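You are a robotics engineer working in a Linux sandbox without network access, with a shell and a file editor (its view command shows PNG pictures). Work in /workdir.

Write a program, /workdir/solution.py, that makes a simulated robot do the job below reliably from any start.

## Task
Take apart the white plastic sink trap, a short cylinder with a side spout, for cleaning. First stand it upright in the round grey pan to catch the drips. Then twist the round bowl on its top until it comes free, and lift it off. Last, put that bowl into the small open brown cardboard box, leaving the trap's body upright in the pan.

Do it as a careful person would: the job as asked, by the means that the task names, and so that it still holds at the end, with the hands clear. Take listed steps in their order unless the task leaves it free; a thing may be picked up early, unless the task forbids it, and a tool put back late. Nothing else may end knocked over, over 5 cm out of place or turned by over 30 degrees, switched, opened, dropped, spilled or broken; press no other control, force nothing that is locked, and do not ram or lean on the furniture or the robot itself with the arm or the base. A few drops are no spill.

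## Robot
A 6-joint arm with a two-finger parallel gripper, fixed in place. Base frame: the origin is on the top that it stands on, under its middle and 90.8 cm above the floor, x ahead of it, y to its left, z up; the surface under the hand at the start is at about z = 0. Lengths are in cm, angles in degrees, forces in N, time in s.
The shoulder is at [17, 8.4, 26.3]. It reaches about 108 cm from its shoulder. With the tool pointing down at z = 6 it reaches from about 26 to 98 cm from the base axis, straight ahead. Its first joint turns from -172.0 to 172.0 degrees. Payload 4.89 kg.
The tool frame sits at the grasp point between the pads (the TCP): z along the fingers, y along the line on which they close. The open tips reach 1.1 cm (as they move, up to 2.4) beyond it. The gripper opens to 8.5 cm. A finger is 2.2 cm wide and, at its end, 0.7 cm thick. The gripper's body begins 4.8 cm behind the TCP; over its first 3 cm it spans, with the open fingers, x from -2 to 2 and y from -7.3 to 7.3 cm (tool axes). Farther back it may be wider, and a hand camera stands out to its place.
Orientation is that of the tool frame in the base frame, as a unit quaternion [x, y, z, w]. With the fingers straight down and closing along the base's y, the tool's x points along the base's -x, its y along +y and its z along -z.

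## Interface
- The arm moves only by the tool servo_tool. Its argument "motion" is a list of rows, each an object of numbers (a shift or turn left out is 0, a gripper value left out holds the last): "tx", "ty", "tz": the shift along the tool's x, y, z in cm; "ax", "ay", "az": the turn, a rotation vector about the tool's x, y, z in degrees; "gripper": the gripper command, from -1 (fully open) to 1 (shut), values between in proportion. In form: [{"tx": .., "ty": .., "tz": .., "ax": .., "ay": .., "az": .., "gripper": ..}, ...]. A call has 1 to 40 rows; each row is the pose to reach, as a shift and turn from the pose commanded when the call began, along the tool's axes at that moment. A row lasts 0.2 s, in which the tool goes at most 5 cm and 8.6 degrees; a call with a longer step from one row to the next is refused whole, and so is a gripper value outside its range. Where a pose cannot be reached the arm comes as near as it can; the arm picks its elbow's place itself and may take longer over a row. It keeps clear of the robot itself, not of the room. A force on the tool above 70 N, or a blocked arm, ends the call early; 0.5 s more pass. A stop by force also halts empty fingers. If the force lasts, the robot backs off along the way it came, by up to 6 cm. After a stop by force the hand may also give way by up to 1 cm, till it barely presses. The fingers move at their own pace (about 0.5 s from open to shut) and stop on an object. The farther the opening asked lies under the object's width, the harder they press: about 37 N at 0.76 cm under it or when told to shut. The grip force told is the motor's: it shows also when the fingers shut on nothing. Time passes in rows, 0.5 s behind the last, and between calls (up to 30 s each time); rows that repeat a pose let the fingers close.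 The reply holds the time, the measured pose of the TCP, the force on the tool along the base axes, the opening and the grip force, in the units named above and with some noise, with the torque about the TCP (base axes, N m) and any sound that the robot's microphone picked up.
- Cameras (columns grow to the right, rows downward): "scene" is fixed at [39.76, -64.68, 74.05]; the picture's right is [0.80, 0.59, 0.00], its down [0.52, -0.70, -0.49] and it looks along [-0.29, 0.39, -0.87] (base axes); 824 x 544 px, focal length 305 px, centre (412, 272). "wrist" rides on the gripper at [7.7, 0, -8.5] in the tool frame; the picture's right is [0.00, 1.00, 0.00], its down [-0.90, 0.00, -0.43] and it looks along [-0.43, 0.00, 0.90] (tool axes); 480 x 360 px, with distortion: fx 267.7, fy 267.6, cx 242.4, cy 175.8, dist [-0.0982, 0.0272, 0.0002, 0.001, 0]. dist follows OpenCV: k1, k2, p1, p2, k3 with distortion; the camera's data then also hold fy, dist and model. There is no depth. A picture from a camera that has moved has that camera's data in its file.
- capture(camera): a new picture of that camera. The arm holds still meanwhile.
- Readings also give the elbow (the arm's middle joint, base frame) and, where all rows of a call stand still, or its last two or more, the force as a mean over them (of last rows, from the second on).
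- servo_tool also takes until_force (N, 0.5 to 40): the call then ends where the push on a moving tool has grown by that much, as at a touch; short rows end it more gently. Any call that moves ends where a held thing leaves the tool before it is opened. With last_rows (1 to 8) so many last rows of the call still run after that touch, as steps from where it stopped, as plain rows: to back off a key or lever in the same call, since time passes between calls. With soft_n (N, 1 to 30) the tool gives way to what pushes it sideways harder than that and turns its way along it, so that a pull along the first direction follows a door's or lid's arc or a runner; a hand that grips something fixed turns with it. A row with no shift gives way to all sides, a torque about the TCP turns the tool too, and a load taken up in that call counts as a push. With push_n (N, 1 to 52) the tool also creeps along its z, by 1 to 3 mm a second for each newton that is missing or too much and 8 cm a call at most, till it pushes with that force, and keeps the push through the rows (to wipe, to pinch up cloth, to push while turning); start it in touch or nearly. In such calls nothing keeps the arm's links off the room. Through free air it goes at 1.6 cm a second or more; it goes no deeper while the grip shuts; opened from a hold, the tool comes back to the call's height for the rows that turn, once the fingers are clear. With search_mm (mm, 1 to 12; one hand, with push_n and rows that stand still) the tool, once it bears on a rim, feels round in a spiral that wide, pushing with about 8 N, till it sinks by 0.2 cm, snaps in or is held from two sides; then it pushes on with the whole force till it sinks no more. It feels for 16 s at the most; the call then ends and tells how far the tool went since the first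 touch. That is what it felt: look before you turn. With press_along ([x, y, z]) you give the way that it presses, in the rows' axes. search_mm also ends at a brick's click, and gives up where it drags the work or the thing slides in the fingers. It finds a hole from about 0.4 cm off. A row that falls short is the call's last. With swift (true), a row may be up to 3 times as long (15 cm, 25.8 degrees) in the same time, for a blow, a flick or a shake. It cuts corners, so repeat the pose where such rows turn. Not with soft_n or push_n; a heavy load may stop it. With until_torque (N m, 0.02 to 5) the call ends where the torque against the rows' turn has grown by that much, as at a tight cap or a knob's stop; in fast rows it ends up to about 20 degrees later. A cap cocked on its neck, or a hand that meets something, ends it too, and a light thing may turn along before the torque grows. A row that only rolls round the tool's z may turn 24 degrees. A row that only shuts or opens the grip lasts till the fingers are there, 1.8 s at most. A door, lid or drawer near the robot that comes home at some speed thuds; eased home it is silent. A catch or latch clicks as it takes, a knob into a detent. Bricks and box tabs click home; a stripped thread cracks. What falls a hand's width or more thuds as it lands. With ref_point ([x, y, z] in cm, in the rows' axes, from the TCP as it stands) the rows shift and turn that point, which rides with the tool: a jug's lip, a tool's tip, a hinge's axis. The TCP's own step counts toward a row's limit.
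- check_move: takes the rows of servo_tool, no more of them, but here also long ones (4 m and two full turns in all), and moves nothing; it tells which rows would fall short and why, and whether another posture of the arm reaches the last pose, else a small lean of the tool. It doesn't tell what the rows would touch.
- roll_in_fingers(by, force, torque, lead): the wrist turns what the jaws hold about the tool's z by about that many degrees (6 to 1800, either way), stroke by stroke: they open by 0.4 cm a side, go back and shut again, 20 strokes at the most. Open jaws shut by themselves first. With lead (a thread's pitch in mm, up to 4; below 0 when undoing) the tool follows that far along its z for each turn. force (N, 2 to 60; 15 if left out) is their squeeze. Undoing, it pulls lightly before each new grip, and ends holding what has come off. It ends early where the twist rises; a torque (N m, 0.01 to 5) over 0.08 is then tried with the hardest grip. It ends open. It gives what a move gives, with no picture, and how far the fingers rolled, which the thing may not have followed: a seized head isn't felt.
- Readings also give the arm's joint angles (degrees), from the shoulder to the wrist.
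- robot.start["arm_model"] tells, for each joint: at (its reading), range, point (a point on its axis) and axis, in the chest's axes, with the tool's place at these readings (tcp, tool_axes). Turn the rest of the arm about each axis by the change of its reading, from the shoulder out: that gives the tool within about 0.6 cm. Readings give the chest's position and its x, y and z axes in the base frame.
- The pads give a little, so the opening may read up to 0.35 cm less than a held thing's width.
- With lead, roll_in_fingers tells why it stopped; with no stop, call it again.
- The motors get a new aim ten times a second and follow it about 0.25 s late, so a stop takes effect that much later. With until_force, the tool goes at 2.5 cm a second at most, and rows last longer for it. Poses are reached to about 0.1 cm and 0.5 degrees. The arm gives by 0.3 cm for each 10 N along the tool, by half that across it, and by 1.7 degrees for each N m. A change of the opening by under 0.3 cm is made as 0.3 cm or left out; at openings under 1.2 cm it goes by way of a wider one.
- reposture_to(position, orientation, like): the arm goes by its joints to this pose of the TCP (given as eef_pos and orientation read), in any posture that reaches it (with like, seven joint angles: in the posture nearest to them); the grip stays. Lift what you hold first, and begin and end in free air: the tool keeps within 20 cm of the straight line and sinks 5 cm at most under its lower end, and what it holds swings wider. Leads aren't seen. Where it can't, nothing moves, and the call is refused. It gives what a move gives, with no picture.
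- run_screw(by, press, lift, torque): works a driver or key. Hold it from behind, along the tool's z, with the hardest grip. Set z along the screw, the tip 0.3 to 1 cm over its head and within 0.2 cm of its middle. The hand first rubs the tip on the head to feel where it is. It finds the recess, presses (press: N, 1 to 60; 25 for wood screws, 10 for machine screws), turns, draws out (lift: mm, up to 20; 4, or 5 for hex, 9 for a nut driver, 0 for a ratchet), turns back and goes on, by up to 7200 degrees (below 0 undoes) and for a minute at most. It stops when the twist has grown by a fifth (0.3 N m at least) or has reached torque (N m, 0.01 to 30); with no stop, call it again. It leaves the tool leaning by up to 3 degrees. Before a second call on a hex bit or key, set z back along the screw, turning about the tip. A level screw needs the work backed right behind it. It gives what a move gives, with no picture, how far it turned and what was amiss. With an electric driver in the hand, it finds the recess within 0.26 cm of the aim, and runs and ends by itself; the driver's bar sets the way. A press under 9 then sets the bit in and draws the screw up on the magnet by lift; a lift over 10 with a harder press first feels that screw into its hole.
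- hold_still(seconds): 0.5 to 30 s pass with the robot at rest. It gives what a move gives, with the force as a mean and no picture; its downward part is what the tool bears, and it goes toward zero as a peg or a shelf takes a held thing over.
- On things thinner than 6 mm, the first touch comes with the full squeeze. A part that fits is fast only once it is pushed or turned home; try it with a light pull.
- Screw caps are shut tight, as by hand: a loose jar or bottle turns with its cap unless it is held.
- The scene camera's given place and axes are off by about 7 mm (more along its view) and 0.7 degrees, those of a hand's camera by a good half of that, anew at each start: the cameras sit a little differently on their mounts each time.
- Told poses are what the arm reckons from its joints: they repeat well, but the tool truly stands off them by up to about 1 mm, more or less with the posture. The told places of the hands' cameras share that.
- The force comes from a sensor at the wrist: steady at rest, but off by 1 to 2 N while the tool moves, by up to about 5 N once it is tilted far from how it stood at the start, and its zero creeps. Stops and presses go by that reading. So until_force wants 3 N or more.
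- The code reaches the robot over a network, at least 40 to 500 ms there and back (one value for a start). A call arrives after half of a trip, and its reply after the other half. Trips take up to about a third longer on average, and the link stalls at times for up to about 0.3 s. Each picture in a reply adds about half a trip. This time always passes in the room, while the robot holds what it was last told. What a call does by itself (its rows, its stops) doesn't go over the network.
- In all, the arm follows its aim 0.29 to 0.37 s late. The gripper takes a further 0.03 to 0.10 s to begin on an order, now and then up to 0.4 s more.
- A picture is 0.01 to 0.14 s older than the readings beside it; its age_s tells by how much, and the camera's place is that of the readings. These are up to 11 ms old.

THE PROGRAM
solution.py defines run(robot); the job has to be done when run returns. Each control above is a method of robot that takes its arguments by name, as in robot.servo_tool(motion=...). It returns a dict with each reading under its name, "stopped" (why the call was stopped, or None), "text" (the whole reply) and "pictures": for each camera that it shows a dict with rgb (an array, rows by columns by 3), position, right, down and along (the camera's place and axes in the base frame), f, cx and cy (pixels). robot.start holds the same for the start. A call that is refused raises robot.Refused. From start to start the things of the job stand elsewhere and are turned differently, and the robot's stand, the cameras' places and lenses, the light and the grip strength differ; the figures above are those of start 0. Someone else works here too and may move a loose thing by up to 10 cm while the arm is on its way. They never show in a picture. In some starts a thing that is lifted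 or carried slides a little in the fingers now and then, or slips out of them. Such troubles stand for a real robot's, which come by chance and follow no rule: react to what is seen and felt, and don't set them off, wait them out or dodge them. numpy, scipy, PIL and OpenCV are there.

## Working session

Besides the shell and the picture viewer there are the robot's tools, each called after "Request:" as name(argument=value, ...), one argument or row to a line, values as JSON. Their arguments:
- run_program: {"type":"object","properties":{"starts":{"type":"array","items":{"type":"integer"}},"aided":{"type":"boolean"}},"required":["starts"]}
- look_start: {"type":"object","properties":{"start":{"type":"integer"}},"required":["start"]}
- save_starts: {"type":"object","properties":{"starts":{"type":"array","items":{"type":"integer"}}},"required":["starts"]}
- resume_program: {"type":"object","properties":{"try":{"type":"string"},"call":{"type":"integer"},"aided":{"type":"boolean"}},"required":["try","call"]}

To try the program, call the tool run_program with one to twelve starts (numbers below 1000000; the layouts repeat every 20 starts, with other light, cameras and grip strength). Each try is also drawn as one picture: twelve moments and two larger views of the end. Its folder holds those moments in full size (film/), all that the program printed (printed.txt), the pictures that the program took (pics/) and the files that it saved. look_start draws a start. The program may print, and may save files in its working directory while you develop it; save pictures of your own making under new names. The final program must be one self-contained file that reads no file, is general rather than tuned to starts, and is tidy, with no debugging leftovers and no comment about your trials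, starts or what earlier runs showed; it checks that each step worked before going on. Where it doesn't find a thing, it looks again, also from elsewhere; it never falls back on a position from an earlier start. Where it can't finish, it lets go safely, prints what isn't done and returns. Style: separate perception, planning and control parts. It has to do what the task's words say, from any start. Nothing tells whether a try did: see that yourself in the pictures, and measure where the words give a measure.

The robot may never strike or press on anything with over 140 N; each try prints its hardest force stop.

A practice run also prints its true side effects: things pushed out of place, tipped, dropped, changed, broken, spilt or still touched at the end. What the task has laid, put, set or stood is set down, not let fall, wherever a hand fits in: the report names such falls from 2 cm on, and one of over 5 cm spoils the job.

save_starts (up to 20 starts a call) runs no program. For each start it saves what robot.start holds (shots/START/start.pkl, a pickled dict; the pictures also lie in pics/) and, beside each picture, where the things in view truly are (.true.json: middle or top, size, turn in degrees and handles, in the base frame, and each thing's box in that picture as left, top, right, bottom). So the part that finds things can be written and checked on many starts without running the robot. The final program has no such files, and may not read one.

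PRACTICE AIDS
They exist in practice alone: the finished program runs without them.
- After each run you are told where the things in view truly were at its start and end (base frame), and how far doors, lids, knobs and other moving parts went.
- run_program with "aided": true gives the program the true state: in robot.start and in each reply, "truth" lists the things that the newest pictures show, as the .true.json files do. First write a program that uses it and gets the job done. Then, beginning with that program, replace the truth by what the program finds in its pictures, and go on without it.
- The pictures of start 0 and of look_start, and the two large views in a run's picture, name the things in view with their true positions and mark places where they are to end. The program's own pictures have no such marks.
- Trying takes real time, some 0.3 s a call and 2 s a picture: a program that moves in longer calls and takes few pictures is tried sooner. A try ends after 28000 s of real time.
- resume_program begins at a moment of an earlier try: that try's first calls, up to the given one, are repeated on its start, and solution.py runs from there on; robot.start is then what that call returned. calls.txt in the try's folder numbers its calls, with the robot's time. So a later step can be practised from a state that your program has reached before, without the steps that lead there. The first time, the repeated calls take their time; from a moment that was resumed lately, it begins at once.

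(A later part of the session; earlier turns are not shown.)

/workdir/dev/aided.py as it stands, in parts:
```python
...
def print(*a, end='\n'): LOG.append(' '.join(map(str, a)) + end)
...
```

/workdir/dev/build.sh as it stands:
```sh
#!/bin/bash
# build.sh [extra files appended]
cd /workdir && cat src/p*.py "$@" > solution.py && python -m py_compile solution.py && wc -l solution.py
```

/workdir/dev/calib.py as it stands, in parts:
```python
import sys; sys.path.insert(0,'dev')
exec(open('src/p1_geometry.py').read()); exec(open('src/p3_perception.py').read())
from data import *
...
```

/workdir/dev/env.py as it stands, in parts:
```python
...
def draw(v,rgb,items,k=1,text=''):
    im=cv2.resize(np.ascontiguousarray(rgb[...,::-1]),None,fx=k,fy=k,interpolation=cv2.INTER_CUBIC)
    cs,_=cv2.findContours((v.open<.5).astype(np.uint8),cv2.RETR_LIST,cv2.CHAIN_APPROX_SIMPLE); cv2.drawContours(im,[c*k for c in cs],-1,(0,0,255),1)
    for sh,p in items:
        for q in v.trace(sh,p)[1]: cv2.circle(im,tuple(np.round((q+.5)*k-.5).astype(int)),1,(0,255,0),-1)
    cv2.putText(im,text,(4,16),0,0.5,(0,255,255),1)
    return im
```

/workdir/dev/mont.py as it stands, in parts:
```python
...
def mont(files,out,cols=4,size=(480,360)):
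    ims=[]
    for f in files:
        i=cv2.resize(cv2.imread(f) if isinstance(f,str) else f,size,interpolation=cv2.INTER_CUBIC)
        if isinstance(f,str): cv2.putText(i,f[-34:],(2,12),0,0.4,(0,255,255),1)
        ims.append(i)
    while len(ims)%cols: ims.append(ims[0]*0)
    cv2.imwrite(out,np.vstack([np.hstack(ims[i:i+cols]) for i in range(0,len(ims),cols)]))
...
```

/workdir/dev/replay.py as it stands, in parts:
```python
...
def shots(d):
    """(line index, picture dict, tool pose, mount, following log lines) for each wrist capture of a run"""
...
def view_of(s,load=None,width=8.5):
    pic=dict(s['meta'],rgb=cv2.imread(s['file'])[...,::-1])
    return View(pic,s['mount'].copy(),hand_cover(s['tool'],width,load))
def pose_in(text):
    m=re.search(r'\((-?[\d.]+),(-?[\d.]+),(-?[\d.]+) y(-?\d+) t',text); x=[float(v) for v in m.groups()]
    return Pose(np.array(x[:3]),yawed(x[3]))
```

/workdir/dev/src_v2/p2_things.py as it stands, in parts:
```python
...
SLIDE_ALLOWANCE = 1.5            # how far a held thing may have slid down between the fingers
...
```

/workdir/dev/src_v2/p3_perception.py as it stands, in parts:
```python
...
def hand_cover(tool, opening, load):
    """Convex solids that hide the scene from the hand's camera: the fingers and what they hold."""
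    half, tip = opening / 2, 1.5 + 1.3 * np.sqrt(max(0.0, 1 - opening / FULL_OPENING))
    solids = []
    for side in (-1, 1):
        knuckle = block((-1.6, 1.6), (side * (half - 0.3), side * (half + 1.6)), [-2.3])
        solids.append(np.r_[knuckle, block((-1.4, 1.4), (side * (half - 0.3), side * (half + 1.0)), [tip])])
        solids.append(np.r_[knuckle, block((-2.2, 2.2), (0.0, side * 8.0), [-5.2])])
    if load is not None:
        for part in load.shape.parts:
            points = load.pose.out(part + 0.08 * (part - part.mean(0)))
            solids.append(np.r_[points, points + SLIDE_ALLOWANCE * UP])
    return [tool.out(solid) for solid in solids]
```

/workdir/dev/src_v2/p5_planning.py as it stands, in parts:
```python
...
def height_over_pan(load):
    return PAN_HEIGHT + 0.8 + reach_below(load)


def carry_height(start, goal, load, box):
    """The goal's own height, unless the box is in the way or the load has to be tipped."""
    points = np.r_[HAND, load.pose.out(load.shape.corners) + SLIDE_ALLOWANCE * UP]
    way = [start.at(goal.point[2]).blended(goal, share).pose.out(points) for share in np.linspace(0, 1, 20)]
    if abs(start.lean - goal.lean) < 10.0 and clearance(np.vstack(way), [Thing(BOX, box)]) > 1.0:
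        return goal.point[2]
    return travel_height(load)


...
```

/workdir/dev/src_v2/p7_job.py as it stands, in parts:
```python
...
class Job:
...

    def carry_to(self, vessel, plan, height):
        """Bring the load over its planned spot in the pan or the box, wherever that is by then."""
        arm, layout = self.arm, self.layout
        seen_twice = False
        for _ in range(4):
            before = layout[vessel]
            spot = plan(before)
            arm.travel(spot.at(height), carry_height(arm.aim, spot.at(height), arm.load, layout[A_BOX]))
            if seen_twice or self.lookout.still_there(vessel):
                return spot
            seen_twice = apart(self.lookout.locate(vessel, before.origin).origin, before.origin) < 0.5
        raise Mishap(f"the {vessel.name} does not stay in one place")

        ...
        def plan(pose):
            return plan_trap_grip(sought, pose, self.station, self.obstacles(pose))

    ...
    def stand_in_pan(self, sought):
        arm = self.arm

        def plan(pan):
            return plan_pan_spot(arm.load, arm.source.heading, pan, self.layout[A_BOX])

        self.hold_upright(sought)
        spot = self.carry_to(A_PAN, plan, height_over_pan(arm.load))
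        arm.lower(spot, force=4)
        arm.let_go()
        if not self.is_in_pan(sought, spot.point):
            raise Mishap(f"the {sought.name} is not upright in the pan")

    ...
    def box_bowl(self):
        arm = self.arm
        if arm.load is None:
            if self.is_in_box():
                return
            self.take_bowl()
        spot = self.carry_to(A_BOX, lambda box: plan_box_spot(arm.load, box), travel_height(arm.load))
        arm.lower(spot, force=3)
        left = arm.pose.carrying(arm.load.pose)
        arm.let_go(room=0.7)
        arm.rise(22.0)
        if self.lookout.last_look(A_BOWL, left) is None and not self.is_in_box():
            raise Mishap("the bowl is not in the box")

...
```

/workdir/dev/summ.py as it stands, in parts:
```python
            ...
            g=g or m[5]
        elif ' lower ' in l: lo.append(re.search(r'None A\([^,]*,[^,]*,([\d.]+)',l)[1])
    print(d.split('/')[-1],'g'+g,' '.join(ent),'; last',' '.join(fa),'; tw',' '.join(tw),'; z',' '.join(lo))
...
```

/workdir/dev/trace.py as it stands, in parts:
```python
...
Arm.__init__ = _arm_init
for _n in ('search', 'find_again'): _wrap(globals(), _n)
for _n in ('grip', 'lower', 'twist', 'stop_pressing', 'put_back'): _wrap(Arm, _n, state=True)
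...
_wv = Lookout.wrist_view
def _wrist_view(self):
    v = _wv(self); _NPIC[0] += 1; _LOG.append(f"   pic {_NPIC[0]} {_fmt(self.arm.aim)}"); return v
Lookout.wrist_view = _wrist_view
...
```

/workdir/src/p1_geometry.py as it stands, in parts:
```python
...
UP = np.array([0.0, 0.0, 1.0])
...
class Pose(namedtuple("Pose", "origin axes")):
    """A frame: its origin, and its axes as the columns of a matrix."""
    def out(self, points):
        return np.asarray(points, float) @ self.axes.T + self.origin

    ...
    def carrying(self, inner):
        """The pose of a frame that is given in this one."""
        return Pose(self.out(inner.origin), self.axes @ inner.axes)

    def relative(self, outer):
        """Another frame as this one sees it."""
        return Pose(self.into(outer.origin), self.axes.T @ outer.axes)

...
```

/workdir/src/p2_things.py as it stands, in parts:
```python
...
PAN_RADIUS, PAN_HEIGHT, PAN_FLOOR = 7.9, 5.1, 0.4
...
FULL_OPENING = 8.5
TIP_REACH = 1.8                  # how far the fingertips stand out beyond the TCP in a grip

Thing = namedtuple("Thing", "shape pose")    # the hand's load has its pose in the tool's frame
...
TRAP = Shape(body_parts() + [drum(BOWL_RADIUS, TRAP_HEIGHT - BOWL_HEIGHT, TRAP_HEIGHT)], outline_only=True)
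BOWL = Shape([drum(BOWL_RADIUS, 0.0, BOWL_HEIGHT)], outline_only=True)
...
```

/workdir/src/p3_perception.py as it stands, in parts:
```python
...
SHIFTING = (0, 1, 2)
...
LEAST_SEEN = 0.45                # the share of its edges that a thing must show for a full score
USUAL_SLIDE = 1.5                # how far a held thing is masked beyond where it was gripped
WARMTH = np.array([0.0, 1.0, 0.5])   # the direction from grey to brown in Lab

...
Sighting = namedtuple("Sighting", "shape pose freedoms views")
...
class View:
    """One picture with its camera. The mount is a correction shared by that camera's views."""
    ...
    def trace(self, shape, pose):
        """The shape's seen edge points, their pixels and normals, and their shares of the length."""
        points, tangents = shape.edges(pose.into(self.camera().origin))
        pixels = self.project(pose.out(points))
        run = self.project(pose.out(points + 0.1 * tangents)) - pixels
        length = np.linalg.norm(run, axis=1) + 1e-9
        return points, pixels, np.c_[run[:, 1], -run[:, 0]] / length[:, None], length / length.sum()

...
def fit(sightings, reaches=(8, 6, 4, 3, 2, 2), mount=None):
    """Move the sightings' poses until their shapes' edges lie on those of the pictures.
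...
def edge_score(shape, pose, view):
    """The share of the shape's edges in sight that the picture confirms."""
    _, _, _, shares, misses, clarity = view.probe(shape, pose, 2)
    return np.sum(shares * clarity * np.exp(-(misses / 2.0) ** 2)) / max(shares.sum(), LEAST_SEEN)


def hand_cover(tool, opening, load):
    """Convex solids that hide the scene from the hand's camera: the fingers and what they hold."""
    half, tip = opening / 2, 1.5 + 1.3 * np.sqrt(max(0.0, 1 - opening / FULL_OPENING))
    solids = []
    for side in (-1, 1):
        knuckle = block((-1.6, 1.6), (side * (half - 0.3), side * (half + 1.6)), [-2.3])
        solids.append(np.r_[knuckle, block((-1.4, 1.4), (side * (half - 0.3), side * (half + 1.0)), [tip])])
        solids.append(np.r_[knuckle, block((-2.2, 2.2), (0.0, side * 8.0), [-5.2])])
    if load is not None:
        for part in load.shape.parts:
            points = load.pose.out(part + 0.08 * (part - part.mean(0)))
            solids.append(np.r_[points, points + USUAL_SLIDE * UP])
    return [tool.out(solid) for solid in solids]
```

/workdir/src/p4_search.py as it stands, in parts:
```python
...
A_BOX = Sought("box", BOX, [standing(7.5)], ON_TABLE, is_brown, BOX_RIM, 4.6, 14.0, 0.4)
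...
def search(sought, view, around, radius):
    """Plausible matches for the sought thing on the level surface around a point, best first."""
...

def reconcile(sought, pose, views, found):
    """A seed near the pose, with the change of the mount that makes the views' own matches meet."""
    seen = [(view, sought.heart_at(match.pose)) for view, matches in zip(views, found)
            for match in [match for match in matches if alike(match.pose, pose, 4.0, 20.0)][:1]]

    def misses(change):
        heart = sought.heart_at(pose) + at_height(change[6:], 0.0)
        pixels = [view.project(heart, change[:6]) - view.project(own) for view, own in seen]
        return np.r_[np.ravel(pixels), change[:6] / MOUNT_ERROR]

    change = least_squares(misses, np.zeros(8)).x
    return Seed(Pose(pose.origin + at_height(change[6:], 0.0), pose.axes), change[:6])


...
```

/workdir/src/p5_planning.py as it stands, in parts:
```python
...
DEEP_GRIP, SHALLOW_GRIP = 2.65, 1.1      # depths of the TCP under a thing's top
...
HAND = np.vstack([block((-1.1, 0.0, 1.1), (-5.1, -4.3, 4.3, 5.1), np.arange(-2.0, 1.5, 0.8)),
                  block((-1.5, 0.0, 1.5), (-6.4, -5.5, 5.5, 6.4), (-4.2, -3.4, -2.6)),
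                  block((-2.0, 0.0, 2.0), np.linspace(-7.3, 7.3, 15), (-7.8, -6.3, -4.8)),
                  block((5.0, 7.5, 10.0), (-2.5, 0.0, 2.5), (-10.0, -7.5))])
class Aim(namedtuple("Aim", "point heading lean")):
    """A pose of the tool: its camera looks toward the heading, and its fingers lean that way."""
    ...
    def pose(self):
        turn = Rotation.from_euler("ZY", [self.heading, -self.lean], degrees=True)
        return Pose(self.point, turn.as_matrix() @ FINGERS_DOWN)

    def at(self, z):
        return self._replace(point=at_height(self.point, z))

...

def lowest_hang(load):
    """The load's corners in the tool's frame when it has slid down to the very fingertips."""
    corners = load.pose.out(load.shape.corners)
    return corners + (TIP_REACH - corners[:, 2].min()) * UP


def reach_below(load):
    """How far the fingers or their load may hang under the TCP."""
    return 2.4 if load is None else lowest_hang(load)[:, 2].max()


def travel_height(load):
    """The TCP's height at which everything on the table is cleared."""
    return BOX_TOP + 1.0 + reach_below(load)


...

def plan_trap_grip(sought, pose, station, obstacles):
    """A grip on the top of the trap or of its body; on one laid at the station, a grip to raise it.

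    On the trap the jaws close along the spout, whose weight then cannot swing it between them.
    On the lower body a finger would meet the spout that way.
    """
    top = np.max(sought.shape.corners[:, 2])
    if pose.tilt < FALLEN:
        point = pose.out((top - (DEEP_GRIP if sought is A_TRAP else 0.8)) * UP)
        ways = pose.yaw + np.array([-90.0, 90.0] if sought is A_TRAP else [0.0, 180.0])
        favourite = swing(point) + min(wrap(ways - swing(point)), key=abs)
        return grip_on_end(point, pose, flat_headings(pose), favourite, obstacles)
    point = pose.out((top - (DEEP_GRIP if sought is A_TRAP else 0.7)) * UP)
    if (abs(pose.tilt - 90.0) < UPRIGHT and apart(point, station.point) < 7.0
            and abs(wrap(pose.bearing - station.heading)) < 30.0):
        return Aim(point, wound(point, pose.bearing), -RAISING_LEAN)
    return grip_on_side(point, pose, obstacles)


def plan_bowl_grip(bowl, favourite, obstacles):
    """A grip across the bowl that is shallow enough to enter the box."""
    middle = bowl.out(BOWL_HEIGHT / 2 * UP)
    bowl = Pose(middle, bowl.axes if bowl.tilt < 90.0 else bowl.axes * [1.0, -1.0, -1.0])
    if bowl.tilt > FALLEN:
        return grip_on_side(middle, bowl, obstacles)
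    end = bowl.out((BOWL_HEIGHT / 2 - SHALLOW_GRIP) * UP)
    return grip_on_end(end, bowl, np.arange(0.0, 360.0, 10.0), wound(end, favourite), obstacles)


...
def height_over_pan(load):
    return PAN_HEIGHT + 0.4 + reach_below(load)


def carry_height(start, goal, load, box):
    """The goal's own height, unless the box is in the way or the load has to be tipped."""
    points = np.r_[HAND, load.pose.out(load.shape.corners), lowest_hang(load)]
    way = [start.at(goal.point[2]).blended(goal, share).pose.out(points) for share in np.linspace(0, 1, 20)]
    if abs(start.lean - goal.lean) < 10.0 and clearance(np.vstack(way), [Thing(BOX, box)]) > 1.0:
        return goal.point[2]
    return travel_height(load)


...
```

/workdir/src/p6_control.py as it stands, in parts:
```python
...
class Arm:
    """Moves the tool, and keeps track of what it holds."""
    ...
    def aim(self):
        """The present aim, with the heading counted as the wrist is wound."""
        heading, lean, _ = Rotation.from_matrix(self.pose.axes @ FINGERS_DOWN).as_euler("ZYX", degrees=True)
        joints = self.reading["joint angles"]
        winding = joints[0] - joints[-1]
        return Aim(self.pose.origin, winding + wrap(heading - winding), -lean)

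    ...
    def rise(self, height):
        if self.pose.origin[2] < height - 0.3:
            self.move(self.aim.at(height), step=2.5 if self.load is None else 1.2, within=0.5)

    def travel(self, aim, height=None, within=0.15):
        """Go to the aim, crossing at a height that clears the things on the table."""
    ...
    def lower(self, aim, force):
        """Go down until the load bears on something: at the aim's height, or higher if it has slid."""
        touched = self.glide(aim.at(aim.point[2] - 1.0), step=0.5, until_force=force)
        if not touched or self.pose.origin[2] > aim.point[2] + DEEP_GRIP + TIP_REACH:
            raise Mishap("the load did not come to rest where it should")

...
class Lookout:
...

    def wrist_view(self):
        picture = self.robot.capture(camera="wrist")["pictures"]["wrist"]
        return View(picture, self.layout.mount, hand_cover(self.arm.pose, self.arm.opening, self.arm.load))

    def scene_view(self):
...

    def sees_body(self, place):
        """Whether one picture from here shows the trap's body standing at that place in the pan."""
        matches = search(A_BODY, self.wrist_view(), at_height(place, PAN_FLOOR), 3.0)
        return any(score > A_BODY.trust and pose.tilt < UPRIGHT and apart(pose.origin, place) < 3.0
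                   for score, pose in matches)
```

View /tmp/m.png

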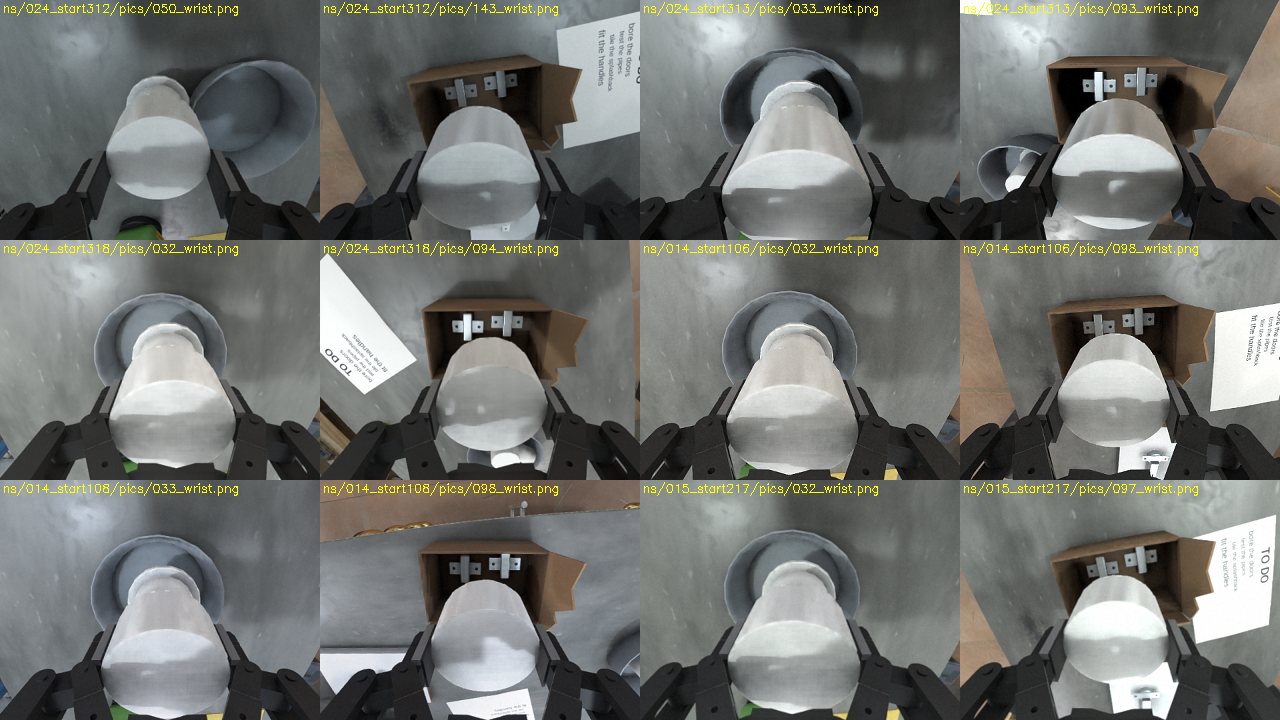

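```bash
cd /workdir; python - <<'E'
import subprocess
p='src/p2_things.py'
s=open(p).read()
s=s.replace("TIP_REACH = 1.8                  # how far the fingertips stand out beyond the TCP in a grip\n",
"SLIDE_ALLOWANCE = 1.5            # room for a held thing to slide down between the fingers unseen\nLONGEST_SLIDE = 4.4              # any farther, and it is out of them\n")
open(p,'w').write(s)
p='src/p3_perception.py'
s=open(p).read()
s=s.replace("points + USUAL_SLIDE * UP","points + SLIDE_ALLOWANCE * UP")
s=s.replace("USUAL_SLIDE = 1.5                # how far a held thing is masked beyond where it was gripped\n","")
open(p,'w').write(s)
p='src/p5_planning.py'
s=open(p).read(); o=open('dev/src_v2/p5_planning.py').read()
s=s.replace(s[s.index("def lowest_hang"):s.index("def travel_height")],o[o.index("def reach_below"):o.index("def travel_height")])
s=s.replace(s[s.index("def plan_trap_grip"):s.index("def plan_bowl_grip")],o[o.index("def plan_trap_grip"):o.index("def plan_bowl_grip")])
s=s.replace("points = np.r_[HAND, load.pose.out(load.shape.corners), lowest_hang(load)]","points = np.r_[HAND, load.pose.out(load.shape.corners) + SLIDE_ALLOWANCE * UP]")
s=s.replace("return PAN_HEIGHT + 0.4 + reach_below(load)","return PAN_HEIGHT + 0.8 + reach_below(load)")
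open(p,'w').write(s)
p='src/p6_control.py'
s=open(p).read()
s=s.replace("aim.point[2] + DEEP_GRIP + TIP_REACH","aim.point[2] + LONGEST_SLIDE")
open(p,'w').write(s)
p='src/p4_search.py'
s=open(p).read()
s=s.replace('''def reconcile(''','''def find_slide(shape, pose, view):
    """How far a held thing is seen to have slid down from its pose."""
    seeds = [Pose(pose.origin - slide * UP, pose.axes) for slide in np.arange(0.0, LONGEST_SLIDE, 0.5)]
    poses = [fit([Sighting(shape, seed, SHIFTING, [view])])[0] for seed in seeds]
    score, slide = max((edge_score(shape, found, view), pose.origin[2] - found.origin[2]) for found in poses)
    return score, slide


def reconcile(''')
open(p,'w').write(s)
E
diff dev/src_v2/p5_planning.py src/p5_planning.py | head -40
cat > /tmp/a.py <<'E'
exec(open('/workdir/dev/replay.py').read())
import time
ims=[]
for d in sorted(glob.glob('/workdir/runs/024*'))+['/workdir/runs/'+x for x in ('014_start106','014_start108','015_start217')]:
    L=open(d+'/log.txt').read().split('\n'); S=shots(d); n=0; out=[]; load=None
    for i,l in enumerate(L):
        m=re.match(r'\d+ grip \[A\(.*?\) (\(.*?\)) [\d.]+\] -> None A\((.*?),(.*?),(.*?) h(.*?) l(.*?)\)',l)
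        if m:
            x=[float(v) for v in m.groups()[1:]]; pose=pose_in(m[1])
            load=Thing(TRAP if pose.origin[2]<3 else BOWL,Aim(np.array(x[:3]),x[3],x[4]).pose.relative(pose))
        if re.match(r'\s+pic ',l):
            s=S[n]; n+=1
            if 'find_again' in L[i+1] and ' lower ' in L[i+2]:
                v=view_of(s,None,6.8); held=s['tool'].carrying(load.pose); t=time.time()
                sc,sl=find_slide(load.shape,held,v)
                z=float(re.search(r'\) ?A\([^,]*,[^,]*,([\d.]+)|None A\([^,]*,[^,]*,([\d.]+)',L[i+2]).group(0).split(',')[-1])
                out.append(f"{'T' if load.shape is TRAP else 'B'} sc{sc:.2f} slide {sl:.2f} (true {z-(7.78 if load.shape is TRAP else 4.55):.2f})")
                ims.append(draw(v,cv2.imread(s['file'])[...,::-1],[(load.shape,Pose(held.origin-sl*UP,held.axes))]))
    print(d[-3:],' | '.join(out),round(time.time()-t,2))
mont(ims[:4]+ims[-2:],'/tmp/m.png',3,(400,300))
E
OMP_NUM_THREADS=1 python /tmp/a.py
```

```text
9c9
< VIEW_REACH = 88.0
---
> VIEW_RANGE = (42.0, 88.0)        # distances from the base at which the hand can face any way
68a69,79
> def detour(start, goal):
>     """Stops that bend a long way outward, where a straight line would pass too near the base."""
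>     azimuths = [heading_of(aim.point) for aim in (start, goal)]
>     if np.ptp(azimuths) < 60.0:
>         return []
>     reach = np.mean([np.linalg.norm(aim.point[:2]) for aim in (start, goal)])
>     middle = start.blended(goal, 0.5)
>     middle = middle._replace(point=at_height(reach * toward(np.mean(azimuths)), middle.point[2]))
>     return detour(start, middle) + [middle] + detour(middle, goal)
> 
> 
77c88
<     point[:2] *= min(1.0, VIEW_REACH / np.linalg.norm(point[:2]))
---
>     point = np.clip(np.linalg.norm(point[:2]), *VIEW_RANGE) * toward(heading_of(point))
312 T sc0.76 slide 3.72 (true 3.58) | T sc0.82 slide 3.65 (true 3.54) | B sc0.69 slide -0.00 (true -0.04) 0.04
313 T sc0.81 slide -0.34 (true 0.11) | B sc0.81 slide -0.18 (true -0.01) 0.04
314 T sc0.85 slide -0.28 (true 0.00) | B sc0.64 slide -0.15 (true -0.06) 0.04
315 T sc0.85 slide -0.22 (true 0.04) | B sc0.94 slide 0.12 (true 0.03) 0.04
316 T sc0.85 slide -0.34 (true -0.01) | B sc0.67 slide -0.23 (true 0.00) 0.04
317 T sc0.85 slide -0.32 (true -0.04) | B sc0.68 slide -0.23 (true 0.01) 0.05
318 T sc0.86 slide -0.45 (true -0.07) | B sc0.67 slide -0.26 (true 0.68) 0.04
319 T sc0.82 slide -0.27 (true 0.00) | B sc0.86 slide 0.09 (true 0.05) 0.04
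327 T sc0.88 slide -0.28 (true 0.06) | B sc0.67 slide -0.02 (true 0.04) 0.05
339 T sc0.84 slide -0.34 (true 0.01) | B sc0.80 slide 0.06 (true 0.02) 0.05
347  0.09
359 T sc0.89 slide -0.21 (true 0.02) | B sc0.76 slide 0.17 (true -0.04) 0.04
106 T sc0.86 slide -0.29 (true 0.02) | B sc0.85 slide 0.68 (true 1.03) 0.04
108 T sc0.86 slide -0.36 (true 0.01) | B sc0.91 slide 0.63 (true 1.19) 0.05
217 T sc0.81 slide -0.35 (true 0.00) | B sc0.74 slide 0.77 (true 1.02) 0.05
```

```bash
cd /workdir; python - <<'E'
p='src/p4_search.py'
s=open(p).read()
s=s.replace('''    """How far a held thing is seen to have slid down from its pose."""''','''    """How far a held thing is clearly seen to have slid down from its pose."""''')
s=s.replace("    return score, slide\n","    return max(slide, 0.0) if score > 0.55 else 0.0\n")
open(p,'w').write(s)
p='src/p6_control.py'
s=open(p).read()
s=s.replace('''    def wrist_view(self):
        picture = self.robot.capture(camera="wrist")["pictures"]["wrist"]
        return View(picture, self.layout.mount, hand_cover(self.arm.pose, self.arm.opening, self.arm.load))
''','''    def wrist_view(self, mask_load=True):
        picture = self.robot.capture(camera="wrist")["pictures"]["wrist"]
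        cover = hand_cover(self.arm.pose, self.arm.opening, self.arm.load if mask_load else None)
        return View(picture, self.layout.mount, cover)
''')
s=s.replace('''    def sees_body(self, place):''','''    def watch_load(self):
        """Take note of how far the load has slid down between the fingers."""
        arm = self.arm
        held = arm.pose.carrying(arm.load.pose)
        slide = find_slide(arm.load.shape, held, self.wrist_view(mask_load=False))
        arm.load = arm.load._replace(pose=arm.pose.relative(Pose(held.origin - slide * UP, held.axes)))

    def sees_body(self, place):''')
open(p,'w').write(s)
p='src/p7_job.py'
s=open(p).read()
s=s.replace("def carry_to(self, vessel, plan, height):","def carry_to(self, vessel, plan, height_for):")
s=s.replace('''            before = layout[vessel]
            spot = plan(before)
            arm.travel(spot.at(height), carry_height(arm.aim, spot.at(height), arm.load, layout[A_BOX]))
''','''            arm.rise(height_for(arm.load))
            self.lookout.watch_load()
            before = layout[vessel]
            spot = plan(before)
            hover = spot.at(height_for(arm.load))
            arm.travel(hover, carry_height(arm.aim, hover, arm.load, layout[A_BOX]))
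''')
s=s.replace("plan, height_over_pan(arm.load))","plan, height_over_pan)")
s=s.replace("box), travel_height(arm.load))","box), travel_height)")
open(p,'w').write(s)
p='dev/trace.py'
s=open(p).read()
s=s.replace("def _wrist_view(self):\n    v = _wv(self)","def _wrist_view(self, **k):\n    v = _wv(self, **k)")
s=s.replace("('search', 'find_again')","('search', 'find_again', 'find_slide')")
open(p,'w').write(s)
p='dev/summ.py'
s=open(p).read()
s=s.replace("        elif ' lower ' in l:","        elif ' find_slide ' in l: lo.append('s'+l.split('->')[1].strip())\n        elif ' lower ' in l:")
open(p,'w').write(s)
E
cat dev/fault.py | head -60; cat /tmp/k.py
```

```text
# ---- development fault injection ----
_F = {}
_send = Arm.send
def _faulty_send(self, rows, **options):
    f = _F.get('drop')
    if f and self.load is not None and self.load.shape is f['shape'] and 'push_n' not in options and 'gripper' not in rows[0] and f['armed']():
        steps = np.linalg.norm(np.diff([[0, 0, 0]] + [[r.get(k, 0) for k in ('tx', 'ty', 'tz')] for r in rows], axis=0), axis=1)
        cum = np.cumsum(steps)
        if cum[-1] >= f['after']:
            k = int(np.searchsorted(cum, f['after']))
            rows = [dict(r) for r in rows[:k + 2]]
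            for r in rows[k:]: r['gripper'] = -1.0
            del _F['drop']
            self.load = None
            self.reading = self.robot.servo_tool(motion=rows)
            self.reading = self.robot.hold_still(seconds=1.0)
            print('INJECTED drop at', self.pose.origin.round(1))
            raise Mishap("the load slipped out of the fingers")
        f['after'] -= cum[-1]
    return _send(self, rows, **options)
Arm.send = _faulty_send

def _stale(job, sought, rng):
    s = job.layout.sightings[sought.name]
    d = rng.uniform(3, 10) * toward(rng.uniform(0, 360))
    job.layout.sightings[sought.name] = s._replace(pose=Pose(s.pose.origin + d, s.pose.axes), views=[])
    if sought.name in job.expected: job.expected[sought.name] = job.layout[sought]
    print('INJECTED stale', sought.name, d.round(1))

def _tip(job, rng):
    arm, layout = job.arm, job.layout
    pose = job.expected.pop('trap')
    head = pose.yaw + rng.choice([0, 1, 2, 3, 4, 5, 6, 7, 8, 9, 10, 11, 12, 13]) * 360 / 14
    job.expected['trap'] = pose
    job.take(A_TRAP, lambda p: roomiest([Aim(p.out(7.35 * UP), head, 0.0)], 0, []))
    arm.move(arm.aim.at(11.0))
    shift = np.array([-6.0, 6.0, 0.0]) if pose.origin[1] < -20 else np.array([-8.0, 0.0, 0.0])
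    lean = -35.0 if np.cos(np.radians(arm.aim.heading - pose.yaw)) > 0 else 35.0
    arm.move(arm.aim._replace(point=arm.pose.origin + shift, lean=1.3 * lean))
    arm.glide(arm.aim.at(4.0), step=0.5, until_force=4)
    arm.load = None
    arm.set_opening(8.5)
    arm.move(arm.aim.backed(9), within=2)
    print('INJECTED tip', round(head - pose.yaw))

_survey = Job.survey
def _faulty_survey(job):
    _survey(job)
    rng = np.random.default_rng(int(np.asarray(job.robot.start['pictures']['scene']['rgb']).sum()))
    _F.clear()
    kind = FAULTS[rng.integers(len(FAULTS))]
    if 'stale' in kind:
        for s in (A_TRAP, A_PAN, A_BOX): _stale(job, s, rng)
    if 'droptrap' in kind: _F['drop'] = dict(shape=TRAP, after=rng.uniform(4, 22), armed=lambda: True)
    if 'dropbowl' in kind: _F['drop'] = dict(shape=BOWL, after=rng.uniform(*BOWL_SPAN), armed=lambda: job.turn_left <= 1.0)
    if 'tip' in kind: _tip(job, rng)
    if 'short' in kind: job.turn_left = 60.0
Job.survey = _faulty_survey
FAULTS=['stale dropbowl']
```

```bash
cd /workdir; cat > /tmp/x.py <<'E'


_grip0 = Arm.grip
def _shallow(self, aim, shape, pose, width):
    up = 3.2 * UP if shape is TRAP else 0 * UP
    _grip0(self, aim._replace(point=aim.point + up), shape, Pose(pose.origin + up, pose.axes), width)
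Arm.grip = _shallow
E
dev/build.sh dev/trace.py /tmp/x.py
```

```text
1387 solution.py
```

Request:
run_program(
  starts=[1,7],
  aided=true,
)

```text
start 1: the program ran to its end; ended at 298 s after 151 calls; force stops 0; side effects: drip pan was pushed out of place; picture: runs/032_start1/film.png
truly, at the start (base frame, cm): bottle trap middle [58.0, -57.9, 3.5], turned -45.0 degrees; drip pan middle [69.3, -41.0, 2.5], turned -45.0 degrees; trap bowl middle [56.6, -56.5, 7.8], turned -45.0 degrees; small open carton middle [63.1, -26.5, 6.6], turned 139.0 degrees; hinge plate middle [65.8, -24.0, 0.9], turned 138.0 degrees
truly, at the end (base frame, cm): bottle trap middle [71.8, -39.5, 3.9], turned -18.0 degrees; drip pan middle [70.9, -40.7, 2.5], turned 72.0 degrees; trap bowl middle [70.0, -38.8, 8.5], turned 163.0 degrees; small open carton middle [63.0, -26.4, 6.6], turned 138.0 degrees; hinge plate middle [62.2, -29.2, 0.9], turned 139.0 degrees; hinge plate middle [65.8, -23.9, 0.9], turned 137.0 degrees; line laser switch middle [83.9, -65.7, 10.8], turned to -0.0 degrees (shut 0.0, open 50.0); line laser middle [84.9, -63.6, 5.0], turned 155.0 degrees; brass nut middle [43.2, -48.8, 0.7], turned -45.0 degrees
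truly, parts that move: line laser switch turns from 0 (shut) to 50 (open) degrees: -0 at the start, -0 to -0 on the way, -0 at the end
Mishap: the body came up with the bowl.
Stopped: the bowl does not come loose. Not done: twist the bowl free and lift it off; put the bowl in the box; make sure that the body is upright in the pan.

start 7: the program ran to its end; ended at 187 s after 91 calls; force stops 0; side effects: none; picture: runs/032_start7/film.png
truly, at the start (base frame, cm): bottle trap middle [82.0, 0.0, 3.5], turned 0.0 degrees; drip pan middle [78.0, 20.0, 2.5], turned 0.0 degrees; trap bowl middle [80.0, 0.0, 7.8], turned 0.0 degrees; small open carton middle [70.8, 45.5, 6.6], turned 80.0 degrees
truly, at the end (base frame, cm): bottle trap middle [77.7, 21.2, 3.9], turned 16.0 degrees; drip pan middle [78.1, 20.0, 2.5], turned 0.0 degrees; trap bowl middle [71.8, 44.7, 3.6], turned -170.0 degrees; small open carton middle [71.0, 45.5, 6.6], turned 80.0 degrees; line laser switch middle [105.8, 12.8, 10.8], turned to -0.0 degrees (shut 0.0, open 50.0); line laser middle [105.0, 15.0, 5.0], turned -160.0 degrees; brass nut middle [65.0, -4.0, 0.7], turned 0.0 degrees; snag list middle [44.0, 3.0, 0.0], its own corners [[53.0, 12.2, 0.0], [32.4, 8.6, 0.1], [35.0, -6.2, 0.0], [55.6, -2.6, 0.0]], 100% lying open
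truly, parts that move: line laser switch turns from 0 (shut) to 50 (open) degrees: -0 at the start, -0 to -0 on the way, -0 at the end; top narrow island unit drawer slides from 0 (shut) to 475 (open) mm: 0 at the start, 0 to 0 on the way, 0 at the end
Done: the bowl is in the box, and the body stands upright in the pan.
```

```bash
cd /workdir; python dev/summ.py 032 | cut -c1-260
```

```text
032_start1 g28.4 box70 pan86 tra96 tra89 pan77 tra89 pan76 ; last 91 72 88 86 90 88 90 91 80 ; tw |P43 48 38 8 8 |P14 9 8 9 6 |P14 7 8 9 |P14 25 |P50 74 88 77 67 68w 90w 72w 64w 60w 85w |P50 53 52 71 65 84 77 64 84 70 69 |P50 72 58 77 68 58 73 61 54 73 57 ; z 
      162 free_bowl Mishap('the body came up with the bowl') A(70.06,-39.12,19.30 h-209 l-0)
      296 free_bowl Stuck('the bowl does not come loose') A(69.99,-38.87,16.48 h-90 l0)
032_start7 g42.9 box57 pan83 tra94 tra88 pan72 bod88 pan80 ; last 92 74 91 89 81 51 70 ; tw |P50 47 28 11 9 |P14 7 4 6 7 |P14 6 10 11 ; z s3.44 11.06 s0.00 4.56
```

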